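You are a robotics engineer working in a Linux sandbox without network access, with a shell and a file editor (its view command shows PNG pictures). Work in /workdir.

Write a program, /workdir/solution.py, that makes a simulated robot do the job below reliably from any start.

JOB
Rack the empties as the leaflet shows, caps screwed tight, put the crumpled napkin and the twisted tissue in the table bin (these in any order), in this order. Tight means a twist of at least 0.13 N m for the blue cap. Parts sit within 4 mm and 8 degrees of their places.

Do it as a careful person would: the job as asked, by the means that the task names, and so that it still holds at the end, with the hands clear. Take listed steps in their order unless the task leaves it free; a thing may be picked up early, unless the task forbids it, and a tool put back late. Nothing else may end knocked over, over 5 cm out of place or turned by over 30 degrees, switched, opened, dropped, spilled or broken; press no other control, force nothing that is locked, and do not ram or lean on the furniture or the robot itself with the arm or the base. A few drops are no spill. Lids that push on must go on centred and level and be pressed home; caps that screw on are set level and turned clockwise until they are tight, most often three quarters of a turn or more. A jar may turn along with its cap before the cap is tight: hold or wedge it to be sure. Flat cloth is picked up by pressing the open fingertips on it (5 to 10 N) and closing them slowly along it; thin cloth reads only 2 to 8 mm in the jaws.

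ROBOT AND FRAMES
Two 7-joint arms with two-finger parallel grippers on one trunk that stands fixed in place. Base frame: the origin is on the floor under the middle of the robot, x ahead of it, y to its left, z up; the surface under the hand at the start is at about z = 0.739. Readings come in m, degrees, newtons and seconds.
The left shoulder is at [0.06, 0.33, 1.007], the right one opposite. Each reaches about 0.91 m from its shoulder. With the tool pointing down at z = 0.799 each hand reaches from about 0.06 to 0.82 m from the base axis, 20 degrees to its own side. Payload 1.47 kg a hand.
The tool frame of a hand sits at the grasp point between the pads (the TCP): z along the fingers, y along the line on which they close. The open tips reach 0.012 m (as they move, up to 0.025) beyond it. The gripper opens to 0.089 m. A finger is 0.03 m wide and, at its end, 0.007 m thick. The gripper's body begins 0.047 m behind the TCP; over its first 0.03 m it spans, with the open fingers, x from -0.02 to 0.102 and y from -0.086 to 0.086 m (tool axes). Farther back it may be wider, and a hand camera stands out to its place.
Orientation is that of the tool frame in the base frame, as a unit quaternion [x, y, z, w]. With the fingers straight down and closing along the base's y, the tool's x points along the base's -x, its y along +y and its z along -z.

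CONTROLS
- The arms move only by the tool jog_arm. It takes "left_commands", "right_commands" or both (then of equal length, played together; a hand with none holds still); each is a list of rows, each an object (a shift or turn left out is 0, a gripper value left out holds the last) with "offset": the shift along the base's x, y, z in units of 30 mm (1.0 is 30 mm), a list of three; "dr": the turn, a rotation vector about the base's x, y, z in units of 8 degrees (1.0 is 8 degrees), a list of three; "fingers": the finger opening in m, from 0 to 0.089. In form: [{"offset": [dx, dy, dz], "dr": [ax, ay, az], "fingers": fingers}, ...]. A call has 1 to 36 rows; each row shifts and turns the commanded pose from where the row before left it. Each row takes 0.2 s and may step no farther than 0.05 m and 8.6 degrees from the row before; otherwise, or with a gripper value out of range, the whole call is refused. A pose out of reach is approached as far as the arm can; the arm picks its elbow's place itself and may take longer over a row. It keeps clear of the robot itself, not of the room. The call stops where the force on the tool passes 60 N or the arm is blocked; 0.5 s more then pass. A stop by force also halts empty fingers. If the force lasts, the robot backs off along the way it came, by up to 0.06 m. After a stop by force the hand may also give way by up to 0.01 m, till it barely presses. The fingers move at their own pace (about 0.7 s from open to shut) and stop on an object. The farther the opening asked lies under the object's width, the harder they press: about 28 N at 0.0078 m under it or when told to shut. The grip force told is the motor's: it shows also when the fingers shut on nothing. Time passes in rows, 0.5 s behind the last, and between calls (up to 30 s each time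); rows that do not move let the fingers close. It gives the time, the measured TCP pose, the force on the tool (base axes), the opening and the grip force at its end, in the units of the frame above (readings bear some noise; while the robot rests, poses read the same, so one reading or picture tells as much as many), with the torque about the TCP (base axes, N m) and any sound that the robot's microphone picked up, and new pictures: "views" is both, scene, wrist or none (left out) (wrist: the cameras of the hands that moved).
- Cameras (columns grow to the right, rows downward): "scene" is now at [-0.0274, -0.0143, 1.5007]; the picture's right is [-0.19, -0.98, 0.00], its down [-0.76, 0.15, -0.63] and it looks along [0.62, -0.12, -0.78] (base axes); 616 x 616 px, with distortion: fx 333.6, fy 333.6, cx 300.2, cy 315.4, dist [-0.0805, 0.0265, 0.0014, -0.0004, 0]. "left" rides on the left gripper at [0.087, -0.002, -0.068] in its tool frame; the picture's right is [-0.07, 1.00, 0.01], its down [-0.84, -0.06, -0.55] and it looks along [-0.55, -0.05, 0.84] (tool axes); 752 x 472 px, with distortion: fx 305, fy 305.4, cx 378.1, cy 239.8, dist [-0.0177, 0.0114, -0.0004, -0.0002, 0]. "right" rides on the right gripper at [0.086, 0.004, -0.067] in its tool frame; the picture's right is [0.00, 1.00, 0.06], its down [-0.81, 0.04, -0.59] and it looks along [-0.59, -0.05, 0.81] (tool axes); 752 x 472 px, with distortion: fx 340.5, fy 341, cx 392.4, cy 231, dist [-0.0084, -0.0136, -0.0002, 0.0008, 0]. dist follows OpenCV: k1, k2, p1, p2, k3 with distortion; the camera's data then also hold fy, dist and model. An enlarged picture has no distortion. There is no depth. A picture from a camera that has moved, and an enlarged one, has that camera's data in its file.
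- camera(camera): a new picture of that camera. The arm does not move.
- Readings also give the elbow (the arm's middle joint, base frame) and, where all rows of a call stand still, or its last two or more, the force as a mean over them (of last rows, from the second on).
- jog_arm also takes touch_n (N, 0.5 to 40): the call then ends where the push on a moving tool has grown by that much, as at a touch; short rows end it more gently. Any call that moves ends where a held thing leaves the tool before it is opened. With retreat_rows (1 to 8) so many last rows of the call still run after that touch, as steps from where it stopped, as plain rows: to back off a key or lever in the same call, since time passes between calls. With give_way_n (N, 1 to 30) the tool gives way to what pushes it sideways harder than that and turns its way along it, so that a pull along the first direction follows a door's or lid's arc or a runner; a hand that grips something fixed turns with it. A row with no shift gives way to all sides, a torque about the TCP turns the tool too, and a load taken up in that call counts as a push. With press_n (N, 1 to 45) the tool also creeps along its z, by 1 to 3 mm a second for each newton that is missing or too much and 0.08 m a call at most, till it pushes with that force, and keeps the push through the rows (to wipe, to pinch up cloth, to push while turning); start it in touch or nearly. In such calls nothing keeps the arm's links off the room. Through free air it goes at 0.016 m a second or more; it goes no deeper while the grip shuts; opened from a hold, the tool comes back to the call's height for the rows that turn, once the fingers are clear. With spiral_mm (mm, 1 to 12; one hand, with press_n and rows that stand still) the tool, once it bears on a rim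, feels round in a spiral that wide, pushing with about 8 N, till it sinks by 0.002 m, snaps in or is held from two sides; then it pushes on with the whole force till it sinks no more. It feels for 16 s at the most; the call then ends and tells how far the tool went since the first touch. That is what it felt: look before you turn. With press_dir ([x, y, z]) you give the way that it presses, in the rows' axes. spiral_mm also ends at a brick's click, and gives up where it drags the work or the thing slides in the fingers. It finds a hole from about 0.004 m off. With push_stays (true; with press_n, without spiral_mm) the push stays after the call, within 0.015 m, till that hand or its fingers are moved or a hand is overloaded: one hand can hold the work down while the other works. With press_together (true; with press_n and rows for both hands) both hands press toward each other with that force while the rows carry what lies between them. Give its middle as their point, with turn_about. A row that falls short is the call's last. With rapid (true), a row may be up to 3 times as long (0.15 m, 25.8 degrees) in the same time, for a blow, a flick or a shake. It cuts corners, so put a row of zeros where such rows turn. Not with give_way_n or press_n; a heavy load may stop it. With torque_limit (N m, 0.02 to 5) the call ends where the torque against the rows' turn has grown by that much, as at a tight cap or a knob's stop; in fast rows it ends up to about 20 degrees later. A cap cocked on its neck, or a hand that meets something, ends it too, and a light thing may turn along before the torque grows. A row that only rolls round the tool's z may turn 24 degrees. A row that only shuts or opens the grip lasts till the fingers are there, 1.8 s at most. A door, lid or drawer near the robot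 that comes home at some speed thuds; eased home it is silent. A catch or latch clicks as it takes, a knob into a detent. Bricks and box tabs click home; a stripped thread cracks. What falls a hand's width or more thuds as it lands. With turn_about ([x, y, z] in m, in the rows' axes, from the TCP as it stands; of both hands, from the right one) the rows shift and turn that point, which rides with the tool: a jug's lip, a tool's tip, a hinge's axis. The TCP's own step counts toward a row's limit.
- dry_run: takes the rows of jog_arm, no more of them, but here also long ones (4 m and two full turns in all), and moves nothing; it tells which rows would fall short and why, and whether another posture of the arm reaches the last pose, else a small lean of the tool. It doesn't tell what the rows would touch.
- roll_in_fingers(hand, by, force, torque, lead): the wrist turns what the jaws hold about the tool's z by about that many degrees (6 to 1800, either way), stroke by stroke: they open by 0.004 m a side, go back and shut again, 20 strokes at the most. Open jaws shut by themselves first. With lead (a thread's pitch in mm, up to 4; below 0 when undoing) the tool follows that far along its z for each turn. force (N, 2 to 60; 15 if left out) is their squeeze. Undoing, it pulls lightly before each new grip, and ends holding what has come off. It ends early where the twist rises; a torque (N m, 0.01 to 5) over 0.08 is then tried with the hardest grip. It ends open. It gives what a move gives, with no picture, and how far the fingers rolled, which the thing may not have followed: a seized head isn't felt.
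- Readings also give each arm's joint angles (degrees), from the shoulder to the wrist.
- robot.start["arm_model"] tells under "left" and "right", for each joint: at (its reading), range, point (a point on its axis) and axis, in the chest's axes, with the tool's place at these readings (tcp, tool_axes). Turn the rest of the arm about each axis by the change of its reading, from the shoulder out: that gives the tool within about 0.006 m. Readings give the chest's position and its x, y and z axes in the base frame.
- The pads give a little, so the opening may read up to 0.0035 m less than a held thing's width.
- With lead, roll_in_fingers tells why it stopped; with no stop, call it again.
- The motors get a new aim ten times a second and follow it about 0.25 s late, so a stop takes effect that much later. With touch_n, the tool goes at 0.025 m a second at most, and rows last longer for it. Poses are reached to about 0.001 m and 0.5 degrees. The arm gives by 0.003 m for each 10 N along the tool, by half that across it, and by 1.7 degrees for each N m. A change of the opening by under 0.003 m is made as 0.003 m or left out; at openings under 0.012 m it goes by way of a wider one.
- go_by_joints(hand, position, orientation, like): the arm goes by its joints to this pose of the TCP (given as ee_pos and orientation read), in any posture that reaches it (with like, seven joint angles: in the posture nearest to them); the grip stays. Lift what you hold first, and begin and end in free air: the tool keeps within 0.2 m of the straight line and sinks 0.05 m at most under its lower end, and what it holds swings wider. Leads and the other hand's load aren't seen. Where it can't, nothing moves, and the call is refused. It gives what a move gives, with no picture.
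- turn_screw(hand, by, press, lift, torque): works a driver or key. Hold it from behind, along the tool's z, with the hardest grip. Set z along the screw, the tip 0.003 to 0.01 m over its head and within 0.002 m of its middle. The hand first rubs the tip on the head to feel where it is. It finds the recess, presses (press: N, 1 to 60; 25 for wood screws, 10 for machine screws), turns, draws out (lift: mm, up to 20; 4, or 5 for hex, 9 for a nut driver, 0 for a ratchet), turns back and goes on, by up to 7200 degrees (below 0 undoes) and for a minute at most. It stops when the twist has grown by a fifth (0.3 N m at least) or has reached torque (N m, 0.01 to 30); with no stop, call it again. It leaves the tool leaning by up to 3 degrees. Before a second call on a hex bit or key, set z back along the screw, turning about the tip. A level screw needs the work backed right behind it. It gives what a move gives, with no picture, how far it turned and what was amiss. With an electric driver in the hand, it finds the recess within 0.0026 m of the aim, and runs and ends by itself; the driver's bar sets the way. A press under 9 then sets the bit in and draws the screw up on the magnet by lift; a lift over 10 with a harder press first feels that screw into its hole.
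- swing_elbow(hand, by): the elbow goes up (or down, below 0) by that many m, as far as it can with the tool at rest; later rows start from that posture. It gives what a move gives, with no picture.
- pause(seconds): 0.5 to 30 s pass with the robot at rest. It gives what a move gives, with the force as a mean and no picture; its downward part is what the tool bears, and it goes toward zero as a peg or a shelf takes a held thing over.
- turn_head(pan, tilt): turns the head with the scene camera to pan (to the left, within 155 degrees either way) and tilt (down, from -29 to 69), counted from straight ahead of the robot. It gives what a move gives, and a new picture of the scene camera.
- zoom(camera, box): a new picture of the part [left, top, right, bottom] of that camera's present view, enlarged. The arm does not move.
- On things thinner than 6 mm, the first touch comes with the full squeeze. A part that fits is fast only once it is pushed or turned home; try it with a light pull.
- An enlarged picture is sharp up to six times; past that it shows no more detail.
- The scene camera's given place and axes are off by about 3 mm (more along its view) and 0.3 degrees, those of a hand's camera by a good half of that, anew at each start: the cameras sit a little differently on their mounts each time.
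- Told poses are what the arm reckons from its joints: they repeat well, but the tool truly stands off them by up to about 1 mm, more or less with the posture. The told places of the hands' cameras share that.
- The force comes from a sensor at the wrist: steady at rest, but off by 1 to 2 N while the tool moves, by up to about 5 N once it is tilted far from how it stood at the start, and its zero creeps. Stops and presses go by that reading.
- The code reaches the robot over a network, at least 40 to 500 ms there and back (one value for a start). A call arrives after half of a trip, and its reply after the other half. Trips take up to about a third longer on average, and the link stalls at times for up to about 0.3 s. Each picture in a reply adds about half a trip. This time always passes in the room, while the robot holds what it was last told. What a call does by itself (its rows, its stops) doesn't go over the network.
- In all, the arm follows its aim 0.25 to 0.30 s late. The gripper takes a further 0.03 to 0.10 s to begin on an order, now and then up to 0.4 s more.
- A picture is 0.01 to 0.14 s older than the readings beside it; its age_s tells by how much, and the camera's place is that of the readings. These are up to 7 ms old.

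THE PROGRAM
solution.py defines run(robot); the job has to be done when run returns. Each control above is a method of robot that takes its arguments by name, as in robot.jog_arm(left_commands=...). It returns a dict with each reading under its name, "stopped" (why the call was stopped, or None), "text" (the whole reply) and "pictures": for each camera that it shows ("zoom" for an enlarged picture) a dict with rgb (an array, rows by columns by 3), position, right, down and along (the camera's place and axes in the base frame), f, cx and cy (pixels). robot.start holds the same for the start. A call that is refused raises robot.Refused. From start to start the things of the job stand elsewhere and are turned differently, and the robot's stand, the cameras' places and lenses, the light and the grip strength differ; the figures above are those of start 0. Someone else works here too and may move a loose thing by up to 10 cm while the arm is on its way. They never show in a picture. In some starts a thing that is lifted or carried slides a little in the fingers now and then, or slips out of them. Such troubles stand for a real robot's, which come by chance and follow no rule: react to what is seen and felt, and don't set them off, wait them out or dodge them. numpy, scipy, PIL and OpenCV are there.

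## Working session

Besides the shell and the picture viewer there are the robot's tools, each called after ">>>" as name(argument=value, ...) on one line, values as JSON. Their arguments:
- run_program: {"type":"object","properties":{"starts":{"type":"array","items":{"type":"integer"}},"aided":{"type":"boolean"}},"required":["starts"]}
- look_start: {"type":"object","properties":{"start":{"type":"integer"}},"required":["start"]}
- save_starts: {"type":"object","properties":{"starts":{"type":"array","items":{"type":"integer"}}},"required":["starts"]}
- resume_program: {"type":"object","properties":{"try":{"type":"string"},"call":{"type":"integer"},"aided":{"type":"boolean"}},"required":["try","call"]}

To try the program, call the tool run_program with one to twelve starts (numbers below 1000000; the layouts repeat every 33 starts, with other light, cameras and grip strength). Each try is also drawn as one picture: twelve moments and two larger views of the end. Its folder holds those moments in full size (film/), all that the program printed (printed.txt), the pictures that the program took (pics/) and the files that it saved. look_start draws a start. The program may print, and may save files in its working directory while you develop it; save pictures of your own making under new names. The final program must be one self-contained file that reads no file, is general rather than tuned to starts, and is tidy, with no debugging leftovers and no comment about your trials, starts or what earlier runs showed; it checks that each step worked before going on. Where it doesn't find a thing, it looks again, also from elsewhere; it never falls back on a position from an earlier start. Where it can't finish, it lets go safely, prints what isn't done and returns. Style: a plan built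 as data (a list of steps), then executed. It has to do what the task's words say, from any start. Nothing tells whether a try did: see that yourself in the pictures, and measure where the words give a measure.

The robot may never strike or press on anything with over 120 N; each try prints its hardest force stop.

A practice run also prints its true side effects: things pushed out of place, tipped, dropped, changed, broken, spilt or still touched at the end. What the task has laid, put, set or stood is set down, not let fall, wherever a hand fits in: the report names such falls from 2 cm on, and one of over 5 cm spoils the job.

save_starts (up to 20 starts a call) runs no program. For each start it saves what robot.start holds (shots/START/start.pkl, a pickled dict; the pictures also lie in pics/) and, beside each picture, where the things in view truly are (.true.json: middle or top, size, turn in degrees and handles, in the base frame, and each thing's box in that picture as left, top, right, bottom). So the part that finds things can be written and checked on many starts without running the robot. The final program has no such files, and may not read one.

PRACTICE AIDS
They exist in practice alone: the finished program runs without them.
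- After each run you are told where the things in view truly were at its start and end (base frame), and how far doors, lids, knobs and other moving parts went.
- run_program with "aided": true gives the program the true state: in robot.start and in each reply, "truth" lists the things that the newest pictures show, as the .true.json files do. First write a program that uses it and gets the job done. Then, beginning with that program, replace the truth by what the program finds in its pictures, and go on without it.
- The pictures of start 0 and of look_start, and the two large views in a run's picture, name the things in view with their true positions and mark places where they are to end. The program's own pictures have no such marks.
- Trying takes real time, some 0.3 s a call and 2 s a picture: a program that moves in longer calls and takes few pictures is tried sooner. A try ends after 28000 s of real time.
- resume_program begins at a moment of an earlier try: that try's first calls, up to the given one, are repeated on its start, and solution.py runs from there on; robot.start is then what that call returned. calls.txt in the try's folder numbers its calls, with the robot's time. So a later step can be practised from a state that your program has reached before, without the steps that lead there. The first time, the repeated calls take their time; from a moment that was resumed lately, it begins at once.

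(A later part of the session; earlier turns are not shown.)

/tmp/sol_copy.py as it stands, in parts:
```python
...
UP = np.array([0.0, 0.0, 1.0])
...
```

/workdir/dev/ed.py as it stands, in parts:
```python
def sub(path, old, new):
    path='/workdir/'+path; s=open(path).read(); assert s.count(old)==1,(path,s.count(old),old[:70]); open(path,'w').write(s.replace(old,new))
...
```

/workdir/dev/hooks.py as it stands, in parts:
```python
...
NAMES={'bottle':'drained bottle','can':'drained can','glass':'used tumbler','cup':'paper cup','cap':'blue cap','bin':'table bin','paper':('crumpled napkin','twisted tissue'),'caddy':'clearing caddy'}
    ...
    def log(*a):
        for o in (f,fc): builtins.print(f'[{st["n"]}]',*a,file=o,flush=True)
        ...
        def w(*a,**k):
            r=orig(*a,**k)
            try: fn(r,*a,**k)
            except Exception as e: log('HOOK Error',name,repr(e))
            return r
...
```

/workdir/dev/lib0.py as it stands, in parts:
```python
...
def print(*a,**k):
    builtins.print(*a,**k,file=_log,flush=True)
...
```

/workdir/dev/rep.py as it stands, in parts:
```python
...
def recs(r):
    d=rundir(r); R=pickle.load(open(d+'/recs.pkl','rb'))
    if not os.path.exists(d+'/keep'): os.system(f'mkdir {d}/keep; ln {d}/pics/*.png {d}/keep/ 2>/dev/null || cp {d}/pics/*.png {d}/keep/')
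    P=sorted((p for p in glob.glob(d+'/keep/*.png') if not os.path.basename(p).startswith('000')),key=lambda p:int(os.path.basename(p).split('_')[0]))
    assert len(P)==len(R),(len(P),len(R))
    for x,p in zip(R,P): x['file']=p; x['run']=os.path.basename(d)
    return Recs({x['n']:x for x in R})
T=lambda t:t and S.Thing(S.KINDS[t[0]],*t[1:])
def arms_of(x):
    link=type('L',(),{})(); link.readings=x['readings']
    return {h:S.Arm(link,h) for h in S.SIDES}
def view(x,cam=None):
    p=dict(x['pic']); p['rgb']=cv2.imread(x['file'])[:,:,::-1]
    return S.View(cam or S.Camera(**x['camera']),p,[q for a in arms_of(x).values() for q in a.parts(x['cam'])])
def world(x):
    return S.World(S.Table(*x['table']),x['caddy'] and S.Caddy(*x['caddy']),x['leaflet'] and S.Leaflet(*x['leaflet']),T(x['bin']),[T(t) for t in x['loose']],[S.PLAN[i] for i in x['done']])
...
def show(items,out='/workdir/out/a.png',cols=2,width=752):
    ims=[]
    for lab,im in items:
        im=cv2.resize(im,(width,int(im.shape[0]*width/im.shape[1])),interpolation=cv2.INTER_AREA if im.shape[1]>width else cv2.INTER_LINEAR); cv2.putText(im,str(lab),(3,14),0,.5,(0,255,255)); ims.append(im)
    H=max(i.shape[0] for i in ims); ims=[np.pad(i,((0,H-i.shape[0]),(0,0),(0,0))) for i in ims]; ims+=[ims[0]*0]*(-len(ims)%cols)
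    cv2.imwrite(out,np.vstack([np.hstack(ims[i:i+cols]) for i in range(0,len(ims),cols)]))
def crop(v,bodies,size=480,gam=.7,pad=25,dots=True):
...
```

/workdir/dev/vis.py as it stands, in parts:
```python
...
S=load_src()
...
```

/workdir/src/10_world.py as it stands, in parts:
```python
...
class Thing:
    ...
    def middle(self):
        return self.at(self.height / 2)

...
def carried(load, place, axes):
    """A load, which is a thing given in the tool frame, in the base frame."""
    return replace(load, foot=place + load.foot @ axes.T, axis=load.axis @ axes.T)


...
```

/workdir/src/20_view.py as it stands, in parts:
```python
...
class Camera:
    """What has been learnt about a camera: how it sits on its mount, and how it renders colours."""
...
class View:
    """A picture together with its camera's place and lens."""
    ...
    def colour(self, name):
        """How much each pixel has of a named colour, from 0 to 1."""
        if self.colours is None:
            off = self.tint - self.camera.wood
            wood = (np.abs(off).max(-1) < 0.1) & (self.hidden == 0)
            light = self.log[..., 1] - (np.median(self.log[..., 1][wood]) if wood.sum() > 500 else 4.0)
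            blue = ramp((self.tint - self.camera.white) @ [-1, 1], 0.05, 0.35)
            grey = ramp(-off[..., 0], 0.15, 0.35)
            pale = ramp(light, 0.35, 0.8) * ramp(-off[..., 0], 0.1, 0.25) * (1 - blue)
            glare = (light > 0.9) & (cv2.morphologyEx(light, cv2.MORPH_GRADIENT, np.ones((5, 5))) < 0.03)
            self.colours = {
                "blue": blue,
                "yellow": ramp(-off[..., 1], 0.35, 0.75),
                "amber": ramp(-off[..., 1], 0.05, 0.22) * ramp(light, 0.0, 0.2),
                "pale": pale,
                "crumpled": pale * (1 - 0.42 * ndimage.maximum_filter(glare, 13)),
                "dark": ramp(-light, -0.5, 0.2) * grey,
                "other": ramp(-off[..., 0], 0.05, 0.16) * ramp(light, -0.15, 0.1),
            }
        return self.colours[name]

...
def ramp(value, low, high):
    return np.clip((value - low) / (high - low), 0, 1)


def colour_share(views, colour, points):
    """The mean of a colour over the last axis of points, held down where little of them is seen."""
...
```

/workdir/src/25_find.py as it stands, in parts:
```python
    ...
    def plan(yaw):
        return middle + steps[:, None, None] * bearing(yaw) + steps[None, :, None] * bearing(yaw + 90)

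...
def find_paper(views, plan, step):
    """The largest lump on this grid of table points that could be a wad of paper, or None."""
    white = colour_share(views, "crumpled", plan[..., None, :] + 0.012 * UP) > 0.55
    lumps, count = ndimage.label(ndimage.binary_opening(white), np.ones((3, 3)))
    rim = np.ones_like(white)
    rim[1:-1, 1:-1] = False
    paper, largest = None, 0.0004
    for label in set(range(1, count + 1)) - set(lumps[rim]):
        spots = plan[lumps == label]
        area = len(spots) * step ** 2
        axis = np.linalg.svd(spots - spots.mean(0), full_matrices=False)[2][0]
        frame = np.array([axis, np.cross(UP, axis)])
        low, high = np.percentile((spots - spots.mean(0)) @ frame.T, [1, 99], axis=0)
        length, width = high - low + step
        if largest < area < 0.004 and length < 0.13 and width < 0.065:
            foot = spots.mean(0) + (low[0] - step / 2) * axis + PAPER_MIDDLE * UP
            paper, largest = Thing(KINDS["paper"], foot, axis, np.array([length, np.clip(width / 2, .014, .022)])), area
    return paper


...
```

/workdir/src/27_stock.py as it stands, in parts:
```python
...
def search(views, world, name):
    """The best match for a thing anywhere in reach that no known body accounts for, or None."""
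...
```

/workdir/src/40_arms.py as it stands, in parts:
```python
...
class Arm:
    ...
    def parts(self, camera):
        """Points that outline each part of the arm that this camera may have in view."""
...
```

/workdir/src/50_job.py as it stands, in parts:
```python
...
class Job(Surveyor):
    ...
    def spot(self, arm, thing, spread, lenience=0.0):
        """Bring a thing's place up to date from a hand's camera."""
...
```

```bash
cd /workdir/dev; cat core.py; cp -r ../src /tmp/src_old; python3 - <<'EOF'
from ed import sub
sub('src/20_view.py','''            blue = ramp((self.tint - self.camera.white) @ [-1, 1], 0.05, 0.35)
''','''            burnt_out = self.log[..., 0] > np.log(250)
            blue = ramp((self.tint - self.camera.white) @ [-1, 1], 0.05, 0.35) * ~burnt_out
''')
sub('src/25_find.py','''    """The largest lump on this grid of table points that could be a wad of paper, or None."""
    white = colour_share(views, "crumpled", plan[..., None, :] + 0.012 * UP) > 0.55
''','''    """The largest lump on this grid of table points that could be a wad of paper, or None.

    Flat white may be a lamp's glare, so it counts only where all cameras see it on the same spot.
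    """
    points = plan[..., None, :] + 0.012 * UP
    white = (colour_share(views, "crumpled", points) > 0.55) | (colour_share(views, "pale", points) > 0.88)
''')
EOF
cat > t_paper2.py <<'EOF'
from rep import *
gain=float(sys.argv[1]); errs=[]; N=0
def bright(x):
    p=dict(x['pic']); p['rgb']=np.clip(cv2.imread(x['file'])[:,:,::-1]*gain,0,255).astype(np.uint8)
    return S.View(S.Camera(**x['camera']),p,[q for a in arms_of(x).values() for q in a.parts(x['cam'])])
for d in sorted(glob.glob('/workdir/runs/07[0134]*')+glob.glob('/workdir/runs/07[7-9]*')+glob.glob('/workdir/runs/067*')+glob.glob('/workdir/runs/063*')):
    r=os.path.basename(d)
    if not os.path.exists(d+'/recs.pkl'): continue
    R=recs(r); ns=[k for k,x in R.items() if ('survey',) in [t[:1] for t in x.get('tags',[])]]
    for n in (ns[1],ns[-1]):
        xs=[R[k] for k in R if k<=n][-8:]; w=world(xs[-1]); vs=[bright(x) for x in xs[1:]]
        want=2-sum(s.thing=='paper' for s in w.done)
        TT=[t for x in xs for t in x['truth'] or [] if t['name'] in NAMES['paper'] and 'centre' in t]
        w.loose=[t for t in w.loose if t.kind.name not in('paper','cap','glass')]; o=''; bad=False
        for i in range(want+1):
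            p=S.search(vs,w,'paper')
            if not p: o+=' -'; bad|=i<want; break
            e,x=min([(np.hypot(*(p.middle[:2]-x['centre'][:2])),x) for x in TT],key=lambda p:p[0],default=(1,{'name':'??'})); o+=f' {x["name"][:2]} {e*1000:.0f} {p.scale[0]*1000:.0f}x{p.scale[1]*2000:.0f}'; w.loose.append(p)
            bad|=i==want or e>.011
            if i<want: errs.append(e)
        N+=1
        if bad: print(r,n,o,flush=True)
print(gain,N,np.percentile(errs,[50,90,100]))
EOF
export OMP_NUM_THREADS=1 OPENBLAS_NUM_THREADS=1; python3 t_paper2.py 1 > /tmp/a 2>&1 & python3 t_paper2.py 1.4 > /tmp/b 2>&1; wait; cat /tmp/a /tmp/b
```

```text
import glob
def load_src(upto='99'):
    ns={'__name__':'solution'}
    import sys,types
    m=types.ModuleType('solution'); sys.modules['solution']=m
    for f in sorted(glob.glob('/workdir/src/*.py')):
        if f.split('/')[-1][:2]<=upto: exec(compile(open(f).read(),f,'exec'),m.__dict__)
    return m
mkdir: cannot create directory ‘/workdir/runs/063_start68/keep’: File exists
cp: '/workdir/runs/063_start68/pics/000_left.png' and '/workdir/runs/063_start68/keep/000_left.png' are the same file
cp: '/workdir/runs/063_start68/pics/000_right.png' and '/workdir/runs/063_start68/keep/000_right.png' are the same file
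cp: '/workdir/runs/063_start68/pics/000_scene.png' and '/workdir/runs/063_start68/keep/000_scene.png' are the same file
cp: '/workdir/runs/063_start68/pics/009_scene.png' and '/workdir/runs/063_start68/keep/009_scene.png' are the same file
cp: '/workdir/runs/063_start68/pics/015_scene.png' and '/workdir/runs/063_start68/keep/015_scene.png' are the same file
cp: '/workdir/runs/063_start68/pics/016_zoom.png' and '/workdir/runs/063_start68/keep/016_zoom.png' are the same file
cp: '/workdir/runs/063_start68/pics/017_zoom.png' and '/workdir/runs/063_start68/keep/017_zoom.png' are the same file
cp: '/workdir/runs/063_start68/pics/018_zoom.png' and '/workdir/runs/063_start68/keep/018_zoom.png' are the same file
cp: '/workdir/runs/063_start68/pics/019_left.png' and '/workdir/runs/063_start68/keep/019_left.png' are the same file
cp: '/workdir/runs/063_start68/pics/020_zoom.png' and '/workdir/runs/063_start68/keep/020_zoom.png' are the same file
cp: '/workdir/runs/063_start68/pics/021_right.png' and '/workdir/runs/063_start68/keep/021_right.png' are the same file
cp: '/workdir/runs/063_start68/pics/022_zoom.png' and '/workdir/runs/063_start68/keep/022_zoom.png' are the same file
cp: '/workdir/runs/063_start68/pics/040_left.png' and '/workdir/runs/063_start68/keep/040_left.png' are the same file
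cp: '/workdir/runs/063_start68/pics/043_left.png' and '/workdir/runs/063_start68/keep/043_left.png' are the same file
cp: '/workdir/runs/063_start68/pics/048_left.png' and '/workdir/runs/063_start68/keep/048_left.png' are the same file
cp: '/workdir/runs/063_start68/pics/058_right.png' and '/workdir/runs/063_start68/keep/058_right.png' are the same file
cp: '/workdir/runs/063_start68/pics/061_right.png' and '/workdir/runs/063_start68/keep/061_right.png' are the same file
cp: '/workdir/runs/063_start68/pics/065_right.png' and '/workdir/runs/063_start68/keep/065_right.png' are the same file
cp: '/workdir/runs/063_start68/pics/072_scene.png' and '/workdir/runs/063_start68/keep/072_scene.png' are the same file
cp: '/workdir/runs/063_start68/pics/073_zoom.png' and '/workdir/runs/063_start68/keep/073_zoom.png' are the same file
cp: '/workdir/runs/063_start68/pics/074_scene.png' and '/workdir/runs/063_start68/keep/074_scene.png' are the same file
cp: '/workdir/runs/063_start68/pics/075_zoom.png' and '/workdir/runs/063_start68/keep/075_zoom.png' are the same file
cp: '/workdir/runs/063_start68/pics/076_zoom.png' and '/workdir/runs/063_start68/keep/076_zoom.png' are the same file
cp: '/workdir/runs/063_start68/pics/077_zoom.png' and '/workdir/runs/063_start68/keep/077_zoom.png' are the same file
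cp: '/workdir/runs/063_start68/pics/078_left.png' and '/workdir/runs/063_start68/keep/078_left.png' are the same file
cp: '/workdir/runs/063_start68/pics/079_zoom.png' and '/workdir/runs/063_start68/keep/079_zoom.png' are the same file
cp: '/workdir/runs/063_start68/pics/080_right.png' and '/workdir/runs/063_start68/keep/080_right.png' are the same file
cp: '/workdir/runs/063_start68/pics/081_zoom.png' and '/workdir/runs/063_start68/keep/081_zoom.png' are the same file
cp: '/workdir/runs/063_start68/pics/087_right.png' and '/workdir/runs/063_start68/keep/087_right.png' are the same file
cp: '/workdir/runs/063_start68/pics/090_right.png' and '/workdir/runs/063_start68/keep/090_right.png' are the same file
cp: '/workdir/runs/063_start68/pics/094_right.png' and '/workdir/runs/063_start68/keep/094_right.png' are the same file
cp: '/workdir/runs/063_start68/pics/100_right.png' and '/workdir/runs/063_start68/keep/100_right.png' are the same file
cp: '/workdir/runs/063_start68/pics/109_right.png' and '/workdir/runs/063_start68/keep/109_right.png' are the same file
cp: '/workdir/runs/063_start68/pics/116_right.png' and '/workdir/runs/063_start68/keep/116_right.png' are the same file
cp: '/workdir/runs/063_start68/pics/120_right.png' and '/workdir/runs/063_start68/keep/120_right.png' are the same file
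cp: '/workdir/runs/063_start68/pics/151_scene.png' and '/workdir/runs/063_start68/keep/151_scene.png' are the same file
cp: '/workdir/runs/063_start68/pics/152_zoom.png' and '/workdir/runs/063_start68/keep/152_zoom.png' are the same file
cp: '/workdir/runs/063_start68/pics/153_zoom.png' and '/workdir/runs/063_start68/keep/153_zoom.png' are the same file
cp: '/workdir/runs/063_start68/pics/154_zoom.png' and '/workdir/runs/063_start68/keep/154_zoom.png' are the same file
cp: '/workdir/runs/063_start68/pics/155_left.png' and '/workdir/runs/063_start68/keep/155_left.png' are the same file
cp: '/workdir/runs/063_start68/pics/156_zoom.png' and '/workdir/runs/063_start68/keep/156_zoom.png' are the same file
cp: '/workdir/runs/063_start68/pics/157_right.png' and '/workdir/runs/063_start68/keep/157_right.png' are the same file
cp: '/workdir/runs/063_start68/pics/158_zoom.png' and '/workdir/runs/063_start68/keep/158_zoom.png' are the same file
cp: '/workdir/runs/063_start68/pics/164_right.png' and '/workdir/runs/063_start68/keep/164_right.png' are the same file
cp: '/workdir/runs/063_start68/pics/167_right.png' and '/workdir/runs/063_start68/keep/167_right.png' are the same file
cp: '/workdir/runs/063_start68/pics/204_left.png' and '/workdir/runs/063_start68/keep/204_left.png' are the same file
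cp: '/workdir/runs/063_start68/pics/207_left.png' and '/workdir/runs/063_start68/keep/207_left.png' are the same file
cp: '/workdir/runs/063_start68/pics/211_left.png' and '/workdir/runs/063_start68/keep/211_left.png' are the same file
cp: '/workdir/runs/063_start68/pics/214_left.png' and '/workdir/runs/063_start68/keep/214_left.png' are the same file
cp: '/workdir/runs/063_start68/pics/222_right.png' and '/workdir/runs/063_start68/keep/222_right.png' are the same file
cp: '/workdir/runs/063_start68/pics/226_right.png' and '/workdir/runs/063_start68/keep/226_right.png' are the same file
cp: '/workdir/runs/063_start68/pics/229_right.png' and '/workdir/runs/063_start68/keep/229_right.png' are the same file
cp: '/workdir/runs/063_start68/pics/232_right.png' and '/workdir/runs/063_start68/keep/232_right.png' are the same file
cp: '/workdir/runs/063_start68/pics/235_scene.png' and '/workdir/runs/063_start68/keep/235_scene.png' are the same file
cp: '/workdir/runs/063_start68/pics/236_zoom.png' and '/workdir/runs/063_start68/keep/236_zoom.png' are the same file
cp: '/workdir/runs/063_start68/pics/237_zoom.png' and '/workdir/runs/063_start68/keep/237_zoom.png' are the same file
cp: '/workdir/runs/063_start68/pics/238_zoom.png' and '/workdir/runs/063_start68/keep/238_zoom.png' are the same file
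cp: '/workdir/runs/063_start68/pics/239_left.png' and '/workdir/runs/063_start68/keep/239_left.png' are the same file
cp: '/workdir/runs/063_start68/pics/240_zoom.png' and '/workdir/runs/063_start68/keep/240_zoom.png' are the same file
cp: '/workdir/runs/063_start68/pics/241_right.png' and '/workdir/runs/063_start68/keep/241_right.png' are the same file
cp: '/workdir/runs/063_start68/pics/242_zoom.png' and '/workdir/runs/063_start68/keep/242_zoom.png' are the same file
cp: '/workdir/runs/063_start68/pics/247_right.png' and '/workdir/runs/063_start68/keep/247_right.png' are the same file
cp: '/workdir/runs/063_start68/pics/251_right.png' and '/workdir/runs/063_start68/keep/251_right.png' are the same file
cp: '/workdir/runs/063_start68/pics/282_scene.png' and '/workdir/runs/063_start68/keep/282_scene.png' are the same file
cp: '/workdir/runs/063_start68/pics/283_zoom.png' and '/workdir/runs/063_start68/keep/283_zoom.png' are the same file
cp: '/workdir/runs/063_start68/pics/284_zoom.png' and '/workdir/runs/063_start68/keep/284_zoom.png' are the same file
cp: '/workdir/runs/063_start68/pics/285_zoom.png' and '/workdir/runs/063_start68/keep/285_zoom.png' are the same file
cp: '/workdir/runs/063_start68/pics/286_left.png' and '/workdir/runs/063_start68/keep/286_left.png' are the same file
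cp: '/workdir/runs/063_start68/pics/287_zoom.png' and '/workdir/runs/063_start68/keep/287_zoom.png' are the same file
cp: '/workdir/runs/063_start68/pics/288_right.png' and '/workdir/runs/063_start68/keep/288_right.png' are the same file
cp: '/workdir/runs/063_start68/pics/289_zoom.png' and '/workdir/runs/063_start68/keep/289_zoom.png' are the same file
cp: '/workdir/runs/063_start68/pics/295_right.png' and '/workdir/runs/063_start68/keep/295_right.png' are the same file
cp: '/workdir/runs/063_start68/pics/298_right.png' and '/workdir/runs/063_start68/keep/298_right.png' are the same file
cp: '/workdir/runs/063_start68/pics/332_left.png' and '/workdir/runs/063_start68/keep/332_left.png' are the same file
cp: '/workdir/runs/063_start68/pics/336_left.png' and '/workdir/runs/063_start68/keep/336_left.png' are the same file
cp: '/workdir/runs/063_start68/pics/339_left.png' and '/workdir/runs/063_start68/keep/339_left.png' are the same file
cp: '/workdir/runs/063_start68/pics/342_left.png' and '/workdir/runs/063_start68/keep/342_left.png' are the same file
cp: '/workdir/runs/063_start68/pics/350_right.png' and '/workdir/runs/063_start68/keep/350_right.png' are the same file
cp: '/workdir/runs/063_start68/pics/353_right.png' and '/workdir/runs/063_start68/keep/353_right.png' are the same file
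cp: '/workdir/runs/063_start68/pics/357_right.png' and '/workdir/runs/063_start68/keep/357_right.png' are the same file
cp: '/workdir/runs/063_start68/pics/360_right.png' and '/workdir/runs/063_start68/keep/360_right.png' are the same file
cp: '/workdir/runs/063_start68/pics/363_scene.png' and '/workdir/runs/063_start68/keep/363_scene.png' are the same file
cp: '/workdir/runs/063_start68/pics/364_zoom.png' and '/workdir/runs/063_start68/keep/364_zoom.png' are the same file
cp: '/workdir/runs/063_start68/pics/365_zoom.png' and '/workdir/runs/063_start68/keep/365_zoom.png' are the same file
cp: '/workdir/runs/063_start68/pics/366_zoom.png' and '/workdir/runs/063_start68/keep/366_zoom.png' are the same file
cp: '/workdir/runs/063_start68/pics/367_left.png' and '/workdir/runs/063_start68/keep/367_left.png' are the same file
cp: '/workdir/runs/063_start68/pics/368_zoom.png' and '/workdir/runs/063_start68/keep/368_zoom.png' are the same file
cp: '/workdir/runs/063_start68/pics/369_right.png' and '/workdir/runs/063_start68/keep/369_right.png' are the same file
cp: '/workdir/runs/063_start68/pics/370_zoom.png' and '/workdir/runs/063_start68/keep/370_zoom.png' are the same file
cp: '/workdir/runs/063_start68/pics/375_right.png' and '/workdir/runs/063_start68/keep/375_right.png' are the same file
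cp: '/workdir/runs/063_start68/pics/378_right.png' and '/workdir/runs/063_start68/keep/378_right.png' are the same file
cp: '/workdir/runs/063_start68/pics/409_scene.png' and '/workdir/runs/063_start68/keep/409_scene.png' are the same file
cp: '/workdir/runs/063_start68/pics/410_zoom.png' and '/workdir/runs/063_start68/keep/410_zoom.png' are the same file
cp: '/workdir/runs/063_start68/pics/411_zoom.png' and '/workdir/runs/063_start68/keep/411_zoom.png' are the same file
cp: '/workdir/runs/063_start68/pics/412_zoom.png' and '/workdir/runs/063_start68/keep/412_zoom.png' are the same file
cp: '/workdir/runs/063_start68/pics/413_left.png' and '/workdir/runs/063_start68/keep/413_left.png' are the same file
cp: '/workdir/runs/063_start68/pics/414_zoom.png' and '/workdir/runs/063_start68/keep/414_zoom.png' are the same file
cp: '/workdir/runs/063_start68/pics/415_right.png' and '/workdir/runs/063_start68/keep/415_right.png' are the same file
cp: '/workdir/runs/063_start68/pics/416_zoom.png' and '/workdir/runs/063_start68/keep/416_zoom.png' are the same file
cp: '/workdir/runs/063_start68/pics/421_right.png' and '/workdir/runs/063_start68/keep/421_right.png' are the same file
cp: '/workdir/runs/063_start68/pics/424_right.png' and '/workdir/runs/063_start68/keep/424_right.png' are the same file
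cp: '/workdir/runs/063_start68/pics/457_left.png' and '/workdir/runs/063_start68/keep/457_left.png' are the same file
cp: '/workdir/runs/063_start68/pics/460_left.png' and '/workdir/runs/063_start68/keep/460_left.png' are the same file
cp: '/workdir/runs/063_start68/pics/463_left.png' and '/workdir/runs/063_start68/keep/463_left.png' are the same file
cp: '/workdir/runs/063_start68/pics/466_left.png' and '/workdir/runs/063_start68/keep/466_left.png' are the same file
cp: '/workdir/runs/063_start68/pics/474_right.png' and '/workdir/runs/063_start68/keep/474_right.png' are the same file
cp: '/workdir/runs/063_start68/pics/477_right.png' and '/workdir/runs/063_start68/keep/477_right.png' are the same file
cp: '/workdir/runs/063_start68/pics/480_right.png' and '/workdir/runs/063_start68/keep/480_right.png' are the same file
cp: '/workdir/runs/063_start68/pics/484_right.png' and '/workdir/runs/063_start68/keep/484_right.png' are the same file
cp: '/workdir/runs/063_start68/pics/487_scene.png' and '/workdir/runs/063_start68/keep/487_scene.png' are the same file
cp: '/workdir/runs/063_start68/pics/488_zoom.png' and '/workdir/runs/063_start68/keep/488_zoom.png' are the same file
cp: '/workdir/runs/063_start68/pics/489_zoom.png' and '/workdir/runs/063_start68/keep/489_zoom.png' are the same file
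cp: '/workdir/runs/063_start68/pics/490_zoom.png' and '/workdir/runs/063_start68/keep/490_zoom.png' are the same file
cp: '/workdir/runs/063_start68/pics/491_left.png' and '/workdir/runs/063_start68/keep/491_left.png' are the same file
cp: '/workdir/runs/063_start68/pics/492_zoom.png' and '/workdir/runs/063_start68/keep/492_zoom.png' are the same file
cp: '/workdir/runs/063_start68/pics/493_right.png' and '/workdir/runs/063_start68/keep/493_right.png' are the same file
cp: '/workdir/runs/063_start68/pics/494_zoom.png' and '/workdir/runs/063_start68/keep/494_zoom.png' are the same file
cp: '/workdir/runs/063_start68/pics/500_right.png' and '/workdir/runs/063_start68/keep/500_right.png' are the same file
cp: '/workdir/runs/063_start68/pics/503_right.png' and '/workdir/runs/063_start68/keep/503_right.png' are the same file
mkdir: cannot create directory ‘/workdir/runs/067_start34/keep’: File exists
cp: '/workdir/runs/067_start34/pics/000_left.png' and '/workdir/runs/067_start34/keep/000_left.png' are the same file
cp: '/workdir/runs/067_start34/pics/000_right.png' and '/workdir/runs/067_start34/keep/000_right.png' are the same file
cp: '/workdir/runs/067_start34/pics/000_scene.png' and '/workdir/runs/067_start34/keep/000_scene.png' are the same file
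cp: '/workdir/runs/067_start34/pics/009_scene.png' and '/workdir/runs/067_start34/keep/009_scene.png' are the same file
< truncated lines 134-436 >
...png' are the same file
cp: '/workdir/runs/067_start34/pics/479_left.png' and '/workdir/runs/067_start34/keep/479_left.png' are the same file
cp: '/workdir/runs/067_start34/pics/487_left.png' and '/workdir/runs/067_start34/keep/487_left.png' are the same file
cp: '/workdir/runs/067_start34/pics/500_left.png' and '/workdir/runs/067_start34/keep/500_left.png' are the same file
cp: '/workdir/runs/067_start34/pics/505_left.png' and '/workdir/runs/067_start34/keep/505_left.png' are the same file
cp: '/workdir/runs/067_start34/pics/513_left.png' and '/workdir/runs/067_start34/keep/513_left.png' are the same file
cp: '/workdir/runs/067_start34/pics/526_left.png' and '/workdir/runs/067_start34/keep/526_left.png' are the same file
cp: '/workdir/runs/067_start34/pics/533_scene.png' and '/workdir/runs/067_start34/keep/533_scene.png' are the same file
cp: '/workdir/runs/067_start34/pics/534_zoom.png' and '/workdir/runs/067_start34/keep/534_zoom.png' are the same file
cp: '/workdir/runs/067_start34/pics/535_zoom.png' and '/workdir/runs/067_start34/keep/535_zoom.png' are the same file
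cp: '/workdir/runs/067_start34/pics/536_zoom.png' and '/workdir/runs/067_start34/keep/536_zoom.png' are the same file
cp: '/workdir/runs/067_start34/pics/537_left.png' and '/workdir/runs/067_start34/keep/537_left.png' are the same file
cp: '/workdir/runs/067_start34/pics/538_zoom.png' and '/workdir/runs/067_start34/keep/538_zoom.png' are the same file
cp: '/workdir/runs/067_start34/pics/539_right.png' and '/workdir/runs/067_start34/keep/539_right.png' are the same file
cp: '/workdir/runs/067_start34/pics/540_zoom.png' and '/workdir/runs/067_start34/keep/540_zoom.png' are the same file
mkdir: cannot create directory ‘/workdir/runs/067_start68/keep’: File exists
cp: '/workdir/runs/067_start68/pics/000_left.png' and '/workdir/runs/067_start68/keep/000_left.png' are the same file
cp: '/workdir/runs/067_start68/pics/000_right.png' and '/workdir/runs/067_start68/keep/000_right.png' are the same file
cp: '/workdir/runs/067_start68/pics/000_scene.png' and '/workdir/runs/067_start68/keep/000_scene.png' are the same file
cp: '/workdir/runs/067_start68/pics/009_scene.png' and '/workdir/runs/067_start68/keep/009_scene.png' are the same file
cp: '/workdir/runs/067_start68/pics/014_scene.png' and '/workdir/runs/067_start68/keep/014_scene.png' are the same file
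cp: '/workdir/runs/067_start68/pics/015_zoom.png' and '/workdir/runs/067_start68/keep/015_zoom.png' are the same file
cp: '/workdir/runs/067_start68/pics/016_zoom.png' and '/workdir/runs/067_start68/keep/016_zoom.png' are the same file
cp: '/workdir/runs/067_start68/pics/017_zoom.png' and '/workdir/runs/067_start68/keep/017_zoom.png' are the same file
cp: '/workdir/runs/067_start68/pics/018_left.png' and '/workdir/runs/067_start68/keep/018_left.png' are the same file
cp: '/workdir/runs/067_start68/pics/019_zoom.png' and '/workdir/runs/067_start68/keep/019_zoom.png' are the same file
cp: '/workdir/runs/067_start68/pics/020_right.png' and '/workdir/runs/067_start68/keep/020_right.png' are the same file
cp: '/workdir/runs/067_start68/pics/021_zoom.png' and '/workdir/runs/067_start68/keep/021_zoom.png' are the same file
cp: '/workdir/runs/067_start68/pics/040_left.png' and '/workdir/runs/067_start68/keep/040_left.png' are the same file
cp: '/workdir/runs/067_start68/pics/043_left.png' and '/workdir/runs/067_start68/keep/043_left.png' are the same file
cp: '/workdir/runs/067_start68/pics/048_left.png' and '/workdir/runs/067_start68/keep/048_left.png' are the same file
cp: '/workdir/runs/067_start68/pics/059_right.png' and '/workdir/runs/067_start68/keep/059_right.png' are the same file
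cp: '/workdir/runs/067_start68/pics/063_right.png' and '/workdir/runs/067_start68/keep/063_right.png' are the same file
cp: '/workdir/runs/067_start68/pics/067_right.png' and '/workdir/runs/067_start68/keep/067_right.png' are the same file
cp: '/workdir/runs/067_start68/pics/074_scene.png' and '/workdir/runs/067_start68/keep/074_scene.png' are the same file
cp: '/workdir/runs/067_start68/pics/075_zoom.png' and '/workdir/runs/067_start68/keep/075_zoom.png' are the same file
cp: '/workdir/runs/067_start68/pics/076_scene.png' and '/workdir/runs/067_start68/keep/076_scene.png' are the same file
cp: '/workdir/runs/067_start68/pics/077_zoom.png' and '/workdir/runs/067_start68/keep/077_zoom.png' are the same file
cp: '/workdir/runs/067_start68/pics/078_zoom.png' and '/workdir/runs/067_start68/keep/078_zoom.png' are the same file
cp: '/workdir/runs/067_start68/pics/079_zoom.png' and '/workdir/runs/067_start68/keep/079_zoom.png' are the same file
cp: '/workdir/runs/067_start68/pics/080_left.png' and '/workdir/runs/067_start68/keep/080_left.png' are the same file
cp: '/workdir/runs/067_start68/pics/081_zoom.png' and '/workdir/runs/067_start68/keep/081_zoom.png' are the same file
cp: '/workdir/runs/067_start68/pics/082_right.png' and '/workdir/runs/067_start68/keep/082_right.png' are the same file
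cp: '/workdir/runs/067_start68/pics/083_zoom.png' and '/workdir/runs/067_start68/keep/083_zoom.png' are the same file
cp: '/workdir/runs/067_start68/pics/089_right.png' and '/workdir/runs/067_start68/keep/089_right.png' are the same file
cp: '/workdir/runs/067_start68/pics/095_right.png' and '/workdir/runs/067_start68/keep/095_right.png' are the same file
cp: '/workdir/runs/067_start68/pics/125_right.png' and '/workdir/runs/067_start68/keep/125_right.png' are the same file
cp: '/workdir/runs/067_start68/pics/130_right.png' and '/workdir/runs/067_start68/keep/130_right.png' are the same file
cp: '/workdir/runs/067_start68/pics/140_right.png' and '/workdir/runs/067_start68/keep/140_right.png' are the same file
cp: '/workdir/runs/067_start68/pics/147_right.png' and '/workdir/runs/067_start68/keep/147_right.png' are the same file
cp: '/workdir/runs/067_start68/pics/150_right.png' and '/workdir/runs/067_start68/keep/150_right.png' are the same file
cp: '/workdir/runs/067_start68/pics/204_scene.png' and '/workdir/runs/067_start68/keep/204_scene.png' are the same file
cp: '/workdir/runs/067_start68/pics/205_zoom.png' and '/workdir/runs/067_start68/keep/205_zoom.png' are the same file
cp: '/workdir/runs/067_start68/pics/206_zoom.png' and '/workdir/runs/067_start68/keep/206_zoom.png' are the same file
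cp: '/workdir/runs/067_start68/pics/207_zoom.png' and '/workdir/runs/067_start68/keep/207_zoom.png' are the same file
cp: '/workdir/runs/067_start68/pics/208_left.png' and '/workdir/runs/067_start68/keep/208_left.png' are the same file
cp: '/workdir/runs/067_start68/pics/209_zoom.png' and '/workdir/runs/067_start68/keep/209_zoom.png' are the same file
cp: '/workdir/runs/067_start68/pics/210_right.png' and '/workdir/runs/067_start68/keep/210_right.png' are the same file
cp: '/workdir/runs/067_start68/pics/211_zoom.png' and '/workdir/runs/067_start68/keep/211_zoom.png' are the same file
cp: '/workdir/runs/067_start68/pics/218_right.png' and '/workdir/runs/067_start68/keep/218_right.png' are the same file
cp: '/workdir/runs/067_start68/pics/221_right.png' and '/workdir/runs/067_start68/keep/221_right.png' are the same file
cp: '/workdir/runs/067_start68/pics/247_right.png' and '/workdir/runs/067_start68/keep/247_right.png' are the same file
cp: '/workdir/runs/067_start68/pics/252_right.png' and '/workdir/runs/067_start68/keep/252_right.png' are the same file
cp: '/workdir/runs/067_start68/pics/261_right.png' and '/workdir/runs/067_start68/keep/261_right.png' are the same file
cp: '/workdir/runs/067_start68/pics/265_right.png' and '/workdir/runs/067_start68/keep/265_right.png' are the same file
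cp: '/workdir/runs/067_start68/pics/285_right.png' and '/workdir/runs/067_start68/keep/285_right.png' are the same file
cp: '/workdir/runs/067_start68/pics/291_right.png' and '/workdir/runs/067_start68/keep/291_right.png' are the same file
cp: '/workdir/runs/067_start68/pics/299_right.png' and '/workdir/runs/067_start68/keep/299_right.png' are the same file
cp: '/workdir/runs/067_start68/pics/312_left.png' and '/workdir/runs/067_start68/keep/312_left.png' are the same file
cp: '/workdir/runs/067_start68/pics/316_left.png' and '/workdir/runs/067_start68/keep/316_left.png' are the same file
cp: '/workdir/runs/067_start68/pics/319_left.png' and '/workdir/runs/067_start68/keep/319_left.png' are the same file
cp: '/workdir/runs/067_start68/pics/320_left.png' and '/workdir/runs/067_start68/keep/320_left.png' are the same file
cp: '/workdir/runs/067_start68/pics/326_left.png' and '/workdir/runs/067_start68/keep/326_left.png' are the same file
cp: '/workdir/runs/067_start68/pics/328_left.png' and '/workdir/runs/067_start68/keep/328_left.png' are the same file
cp: '/workdir/runs/067_start68/pics/378_left.png' and '/workdir/runs/067_start68/keep/378_left.png' are the same file
cp: '/workdir/runs/067_start68/pics/388_right.png' and '/workdir/runs/067_start68/keep/388_right.png' are the same file
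cp: '/workdir/runs/067_start68/pics/391_right.png' and '/workdir/runs/067_start68/keep/391_right.png' are the same file
cp: '/workdir/runs/067_start68/pics/394_right.png' and '/workdir/runs/067_start68/keep/394_right.png' are the same file
cp: '/workdir/runs/067_start68/pics/395_right.png' and '/workdir/runs/067_start68/keep/395_right.png' are the same file
cp: '/workdir/runs/067_start68/pics/400_right.png' and '/workdir/runs/067_start68/keep/400_right.png' are the same file
cp: '/workdir/runs/067_start68/pics/434_right.png' and '/workdir/runs/067_start68/keep/434_right.png' are the same file
cp: '/workdir/runs/067_start68/pics/439_right.png' and '/workdir/runs/067_start68/keep/439_right.png' are the same file
cp: '/workdir/runs/067_start68/pics/443_right.png' and '/workdir/runs/067_start68/keep/443_right.png' are the same file
cp: '/workdir/runs/067_start68/pics/452_right.png' and '/workdir/runs/067_start68/keep/452_right.png' are the same file
cp: '/workdir/runs/067_start68/pics/459_right.png' and '/workdir/runs/067_start68/keep/459_right.png' are the same file
cp: '/workdir/runs/067_start68/pics/468_right.png' and '/workdir/runs/067_start68/keep/468_right.png' are the same file
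cp: '/workdir/runs/067_start68/pics/474_right.png' and '/workdir/runs/067_start68/keep/474_right.png' are the same file
cp: '/workdir/runs/067_start68/pics/477_right.png' and '/workdir/runs/067_start68/keep/477_right.png' are the same file
cp: '/workdir/runs/067_start68/pics/509_scene.png' and '/workdir/runs/067_start68/keep/509_scene.png' are the same file
cp: '/workdir/runs/067_start68/pics/510_zoom.png' and '/workdir/runs/067_start68/keep/510_zoom.png' are the same file
cp: '/workdir/runs/067_start68/pics/511_zoom.png' and '/workdir/runs/067_start68/keep/511_zoom.png' are the same file
cp: '/workdir/runs/067_start68/pics/512_zoom.png' and '/workdir/runs/067_start68/keep/512_zoom.png' are the same file
cp: '/workdir/runs/067_start68/pics/513_left.png' and '/workdir/runs/067_start68/keep/513_left.png' are the same file
cp: '/workdir/runs/067_start68/pics/514_zoom.png' and '/workdir/runs/067_start68/keep/514_zoom.png' are the same file
cp: '/workdir/runs/067_start68/pics/515_right.png' and '/workdir/runs/067_start68/keep/515_right.png' are the same file
cp: '/workdir/runs/067_start68/pics/516_zoom.png' and '/workdir/runs/067_start68/keep/516_zoom.png' are the same file
cp: '/workdir/runs/067_start68/pics/522_left.png' and '/workdir/runs/067_start68/keep/522_left.png' are the same file
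cp: '/workdir/runs/067_start68/pics/525_left.png' and '/workdir/runs/067_start68/keep/525_left.png' are the same file
cp: '/workdir/runs/067_start68/pics/528_left.png' and '/workdir/runs/067_start68/keep/528_left.png' are the same file
cp: '/workdir/runs/067_start68/pics/533_left.png' and '/workdir/runs/067_start68/keep/533_left.png' are the same file
cp: '/workdir/runs/067_start68/pics/539_left.png' and '/workdir/runs/067_start68/keep/539_left.png' are the same file
cp: '/workdir/runs/067_start68/pics/547_left.png' and '/workdir/runs/067_start68/keep/547_left.png' are the same file
cp: '/workdir/runs/067_start68/pics/549_left.png' and '/workdir/runs/067_start68/keep/549_left.png' are the same file
cp: '/workdir/runs/067_start68/pics/552_left.png' and '/workdir/runs/067_start68/keep/552_left.png' are the same file
cp: '/workdir/runs/067_start68/pics/558_left.png' and '/workdir/runs/067_start68/keep/558_left.png' are the same file
cp: '/workdir/runs/067_start68/pics/565_left.png' and '/workdir/runs/067_start68/keep/565_left.png' are the same file
cp: '/workdir/runs/067_start68/pics/575_right.png' and '/workdir/runs/067_start68/keep/575_right.png' are the same file
cp: '/workdir/runs/067_start68/pics/580_right.png' and '/workdir/runs/067_start68/keep/580_right.png' are the same file
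cp: '/workdir/runs/067_start68/pics/583_right.png' and '/workdir/runs/067_start68/keep/583_right.png' are the same file
cp: '/workdir/runs/067_start68/pics/590_right.png' and '/workdir/runs/067_start68/keep/590_right.png' are the same file
cp: '/workdir/runs/067_start68/pics/598_right.png' and '/workdir/runs/067_start68/keep/598_right.png' are the same file
cp: '/workdir/runs/067_start68/pics/605_right.png' and '/workdir/runs/067_start68/keep/605_right.png' are the same file
cp: '/workdir/runs/067_start68/pics/612_right.png' and '/workdir/runs/067_start68/keep/612_right.png' are the same file
cp: '/workdir/runs/067_start68/pics/625_right.png' and '/workdir/runs/067_start68/keep/625_right.png' are the same file
cp: '/workdir/runs/067_start68/pics/636_left.png' and '/workdir/runs/067_start68/keep/636_left.png' are the same file
cp: '/workdir/runs/067_start68/pics/645_left.png' and '/workdir/runs/067_start68/keep/645_left.png' are the same file
cp: '/workdir/runs/067_start68/pics/658_left.png' and '/workdir/runs/067_start68/keep/658_left.png' are the same file
cp: '/workdir/runs/067_start68/pics/664_scene.png' and '/workdir/runs/067_start68/keep/664_scene.png' are the same file
cp: '/workdir/runs/067_start68/pics/665_zoom.png' and '/workdir/runs/067_start68/keep/665_zoom.png' are the same file
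cp: '/workdir/runs/067_start68/pics/666_zoom.png' and '/workdir/runs/067_start68/keep/666_zoom.png' are the same file
cp: '/workdir/runs/067_start68/pics/667_zoom.png' and '/workdir/runs/067_start68/keep/667_zoom.png' are the same file
cp: '/workdir/runs/067_start68/pics/668_left.png' and '/workdir/runs/067_start68/keep/668_left.png' are the same file
cp: '/workdir/runs/067_start68/pics/669_zoom.png' and '/workdir/runs/067_start68/keep/669_zoom.png' are the same file
cp: '/workdir/runs/067_start68/pics/670_right.png' and '/workdir/runs/067_start68/keep/670_right.png' are the same file
cp: '/workdir/runs/067_start68/pics/671_zoom.png' and '/workdir/runs/067_start68/keep/671_zoom.png' are the same file
070_start77 71  cr 6 101x44 tw 3 75x36 tw 792 56x28
074_start115 67  cr 5 94x44 tw 2 68x34 tw 681 39x28
077_start55 74  cr 7 103x44 tw 2 73x32 tw 794 45x28
1.4 80 [0.0038 0.0073 0.0104]
```

```bash
cd /workdir/dev; sed -i 's#2>/dev/null || cp {d}/pics/\*.png {d}/keep/#2>/dev/null#' rep.py; grep -v -E "^(cp|mkdir)" /tmp/a | head -20; sed -i "s#glob.glob('/workdir/src/\*.py')#glob.glob(__import__('os').environ.get('SRC','/workdir/src')+'/*.py')#" core.py; export OMP_NUM_THREADS=1 OPENBLAS_NUM_THREADS=1; SRC=/tmp/src_old python3 t_paper2.py 1 > /tmp/a0 2>&1 & SRC=/tmp/src_old python3 t_paper2.py 1.4 > /tmp/b0 2>&1; wait; echo OLD; head -20 /tmp/a0; head -30 /tmp/b0
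```

```text
067_start34 70  cr 7 105x44 tw 3 74x36 tw 63 45x28
070_start77 71  cr 6 104x44 tw 2 77x35 tw 792 56x28
074_start115 67  cr 6 94x44 tw 2 68x36 tw 682 39x28
077_start55 74  cr 6 105x44 tw 2 73x38 tw 794 46x28
1.0 80 [0.0039 0.0068 0.0094]
OLD
063_start66 71  cr 6 104x44 tw 15 42x29 -
067_start34 70  cr 7 105x44 tw 3 74x36 tw 63 45x28
070_start77 71  cr 6 104x44 tw 2 77x35 tw 792 56x28
071_start105 69  cr 31 51x38 cr 26 56x28 -
074_start115 67  cr 6 94x44 tw 2 68x36 tw 682 39x28
077_start25 41  cr 30 60x31 cr 40 37x28 -
077_start25 796  -
077_start55 74  cr 6 105x44 tw 2 73x38 tw 794 46x28
1.0 80 [0.0046 0.0075 0.0404]
063_start34 70  -
063_start52 70  tw 24 34x28 -
063_start66 71  tw 193 27x28 -
063_start68 67  tw 4 69x34 -
063_start68 453  tw 3 68x33 -
063_start73 66  -
067_start34 70  cr 41 39x28 -
067_start52 69  tw 22 35x28 -
067_start68 69  tw 3 68x33 -
067_start75 69  cr 6 109x44 tw 19 40x32 -
067_start76 72  tw 3 61x34 cr 30 48x37 cr 23 65x28
070_start77 71  tw 3 76x33 tw 792 56x28 tw 745 41x28
070_start79 77  cr 25 59x38 cr 28 43x30 -
070_start80 69  cr 26 53x28 -
070_start81 75  cr 6 94x44 tw 12 44x33 -
070_start82 68  cr 7 106x44 -
071_start105 69  -
071_start106 65  -
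071_start83 78  tw 20 43x28 -
071_start84 77  -
073_start107 70  -
073_start108 75  tw 3 73x34 cr 30 56x35 -
073_start110 70  -
073_start111 69  -
073_start111 431  -
073_start112 77  -
074_start111 69  -
074_start113 71  cr 20 43x28 cr 39 42x28 -
074_start114 68  tw 2 72x33 -
074_start115 67  cr 6 92x44 tw 2 68x34 tw 681 39x28
```

```bash
cd /workdir; for r in 22 88 55; do echo == $r; awk '/transfer left cup/{f=1} f{print} /not go all|Done: rack cup/{if(f) exit}' runs/077_start$r/log.txt | grep -v "down short" | cut -c1-150 | head -24; done; grep -E "^\[(45[5-9]|46[0-9]|47[0-5])\]" runs/077_start22/moves.txt | grep -E " l " | cut -c1-140; cd dev;  python3 - <<'EOF'
from rep import *
items=[]
for r,ns in (('077_start22',(464,472,475)),('077_start88',(352,360,365))):
  R=recs(r); ks=sorted(R)
  for n in ns:
    x=R[n]; v=view(x); nx=R[ks[ks.index(n)+1]]; a=arms_of(x)['left']
    items.append((n,crop(v,[S.carried(T(nx['loads']['left']),*a.frame)],size=420)))
show(items,cols=3,width=420)
EOF
```

```text
== 22
[445]   transfer left cup tilt 32.0 pick(0.655 0.227 0.806 -40 32) -> Stand(0.585 -0.292 0.736)
[458]   near cup q=0.80 err[-0.4 1.3 -0.7] tilt 0/0.0 moved [-0.6 0.2]
[461]   near cup q=0.74 err[0.5 0.9 -0.7] tilt 0/0.0 moved [0.9 -0.4]
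[462]   grip 55.7 -> 57.6 3.5N
[464]   load cup q=0.75 err[4.4 -2.3 3.5] tilt 1/6.3 dfoot [9.7 -1.9 1.3]
[472]   load cup q=0.71 err[3.5 -4.0 2.4] tilt 6/1.8 dfoot [0.6 -0.1 0.4]
[472]   caddy q=0.75 err[0.2 -0.2 -0.6] yaw -0.1 s 1.064/1.063
[475]   load cup q=0.67 err[4.8 -4.2 1.8] tilt 7/2.1 dfoot [0.4 -0.2 0.0]
[477]   load cup q=0.68 err[4.0 -4.9 2.3] tilt 7/2.0 dfoot [0.3 -0.1 0.0]
[477]   caddy q=0.76 err[0.2 -0.3 -0.6] yaw -0.1 s 1.064/1.063
[499]   load cup q=0.64 err[7.6 -7.5 0.1] tilt 12/2.3 dfoot [0.7 -0.2 -0.5]
[501]   load cup q=0.60 err[7.7 -8.1 1.2] tilt 13/2.3 dfoot [1.3 0.1 -0.1]
[501]   caddy q=0.76 err[0.2 -0.4 -0.6] yaw -0.1 s 1.064/1.063
[546]   load cup q=0.56 err[12.0 -10.2 -5.2] tilt 23/2.2 dfoot [0.5 0.3 0.5]
[547] >> rack cup (front right): it does not go all the way down
== 88
[333]   transfer left cup tilt 32.0 pick(0.655 0.228 0.805 -40 32) -> Stand(0.584 -0.291 0.736)
[346]   near cup q=0.80 err[-2.0 1.1 -1.0] tilt 0/0.0 moved [-2.6 -0.7]
[349]   near cup q=0.70 err[-2.3 1.4 -1.0] tilt 0/0.0 moved [-0.3 0.2]
[350]   grip 55.4 -> 55.7 2.6N
[352]   load cup q=0.72 err[2.3 -2.0 0.4] tilt 0/5.2 dfoot [9.5 -1.7 3.5]
[360]   load cup q=0.57 err[0.8 -3.5 0.7] tilt 5/2.0 dfoot [0.5 -0.2 0.6]
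[360]   caddy q=0.75 err[-0.8 -0.5 -0.9] yaw -0.3 s 1.062/1.063
[365]   load cup q=0.61 err[1.0 -4.3 0.5] tilt 6/1.8 dfoot [0.5 -0.2 0.6]
[367]   load cup q=0.58 err[1.3 -4.5 0.5] tilt 6/1.6 dfoot [0.7 0.0 0.2]
[367]   caddy q=0.76 err[-1.2 -0.2 -0.9] yaw -0.3 s 1.062/1.063
[389]   load cup q=0.74 err[4.2 -8.5 3.6] tilt 10/3.3 dfoot [6.2 -1.4 -3.7]
[391]   load cup q=0.70 err[4.2 -8.5 3.6] tilt 10/3.0 dfoot [0.5 0.1 -0.2]
[391]   caddy q=0.75 err[-0.7 -0.1 -0.9] yaw -0.3 s 1.062/1.063
[438]   load cup q=0.64 err[7.3 -10.5 -3.1] tilt 19/2.3 dfoot [-0.1 0.1 -0.2]
[439] >> rack cup (front right): it does not go all the way down
== 55
[390]   transfer left cup tilt 32.0 pick(0.657 0.226 0.806 -40 32) -> Stand(0.584 -0.292 0.737)
[401]   near cup q=0.81 err[0.6 -0.4 -0.2] tilt 0/0.0 moved [-1.4 -1.0]
[405]   near cup q=0.81 err[-0.3 0.5 -0.2] tilt 0/0.0 moved [-0.9 0.9]
[406]   grip 56.1 -> 57.3 3.2N
[408]   load cup q=0.73 err[0.4 0.8 0.2] tilt 0/0.2 dfoot [0.5 -0.1 0.5]
[416]   load cup q=0.69 err[0.0 0.7 -0.0] tilt 0/0.8 dfoot [-0.9 0.2 -0.1]
[416]   caddy q=0.70 err[0.3 -0.6 -0.4] yaw -0.4 s 1.064/1.063
[422]   !!NEW paper cup (0.584 -0.293 0.775) 0 58
[422]   near cup q=0.79 err[0.8 0.7 -0.0] tilt 0/0.0 moved [0.5 0.2]
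[422]   sits True model err[0.3 0.5 -0.0] tilt 0/0.0
[422] >> Done: rack cup (front right)
[455] 794.5 l 5r  (0.655 0.227 0.981 -40 32) F [-1.1, 0.0, -0.1] T [-0.02, -0.16, 0.05] w 0.0808 0.1 q [44, 12, -40, 112, 44, 39, -64]  
[456] 796.0 l 4r  (0.654 0.226 0.862 -40 32) F [-1.3, -0.2, 0.3] T [0.03, -0.15, 0.07] w 0.0808 0.0 q [38, 24, -32, 116, 66, 30, -84]  
[457] 797.3 l swing_elbow  (0.654 0.226 0.862 -40 32) F [-1.3, 0.2, 0.3] T [-0.01, -0.15, 0.05] w 0.0808 0.0 q [24, 21, -16, 117, 58, 25, -8
[459] 798.6 l 1r  (0.655 0.227 0.863 -40 32) F [-1.5, -0.1, -0.4] T [-0.02, -0.22, 0.07] w 0.0808 0.1 q [24, 21, -16, 116, 58, 25, -80]  
[460] 801.7 l 12r {'touch_n': 4.0} (0.654 0.227 0.805 -40 32) F [-1.4, -0.3, 0.1] T [0.04, -0.17, 0.08] w 0.0808 0.1 q [19, 28, -11, 115, 68
[462] 803.7 l 3r  (0.653 0.227 0.806 -40 32) F [-1.3, -0.1, 1.5] T [0.01, -0.15, 0.07] w 0.0576 3.5 q [19, 28, -11, 115, 68, 22, -90]  
[463] 804.8 l 2r  (0.653 0.228 0.863 -40 32) F [-1.2, 0.0, 0.2] T [0.01, -0.14, 0.05] w 0.0576 3.8 q [23, 21, -15, 117, 57, 25, -79]  
[465] 807.1 l 4r  (0.653 0.227 0.956 -40 32) F [-1.3, 0.0, -0.1] T [-0.01, -0.18, 0.05] w 0.0576 4.1 q [26, 12, -20, 115, 40, 33, -63]  
[466] 808.5 l 4r  (0.654 0.228 1.051 -40 32) F [-1.1, 0.0, 0.0] T [0.0, -0.13, 0.05] w 0.0576 3.5 q [26, 6, -22, 107, 30, 45, -52]  
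[467] 810.2 l 5r  (0.611 0.087 1.050 -40 32) F [-1.2, -0.4, -0.3] T [0.06, -0.15, 0.08] w 0.0576 3.3 q [35, 3, -14, 111, 18, 36, -30]  
[468] 811.9 l 5r  (0.601 -0.038 1.028 -47 32) F [-1.5, -0.3, 0.3] T [0.06, -0.18, 0.1] w 0.0576 4.0 q [44, 14, -12, 102, 18, 35, -26]  
[469] 813.8 l 5r  (0.590 -0.161 1.002 -53 32) F [-0.9, -0.3, -0.6] T [0.01, -0.15, 0.07] w 0.0576 3.9 q [47, 29, -7, 85, 17, 36, -22]  
[470] 816.3 l 5r  (0.579 -0.285 0.982 -60 32) F [-1.4, -0.5, 0.0] T [0.06, -0.18, 0.1] w 0.0576 3.7 q [51, 51, -5, 51, 12, 47, -17]  
[471] 818.6 l 4r  (0.578 -0.285 0.868 -60 26) F [-1.2, -0.4, -0.1] T [0.04, -0.17, 0.07] w 0.0576 3.9 q [51, 61, -4, 49, 12, 45, -17]  
[473] 820.1 l 1r  (0.578 -0.285 0.869 -60 25) F [-1.1, -0.4, -0.4] T [0.03, -0.17, 0.07] w 0.0576 3.9 q [51, 62, -4, 46, 11, 47, -16]  
[474] 822.7 l 18r {'touch_n': 2.8} (0.579 -0.286 0.848 -60 25) F [-1.0, -0.8, 0.3] T [0.07, -0.16, 0.08] w 0.0576 3.7 q [51, 64, -4, 47, 11,
```

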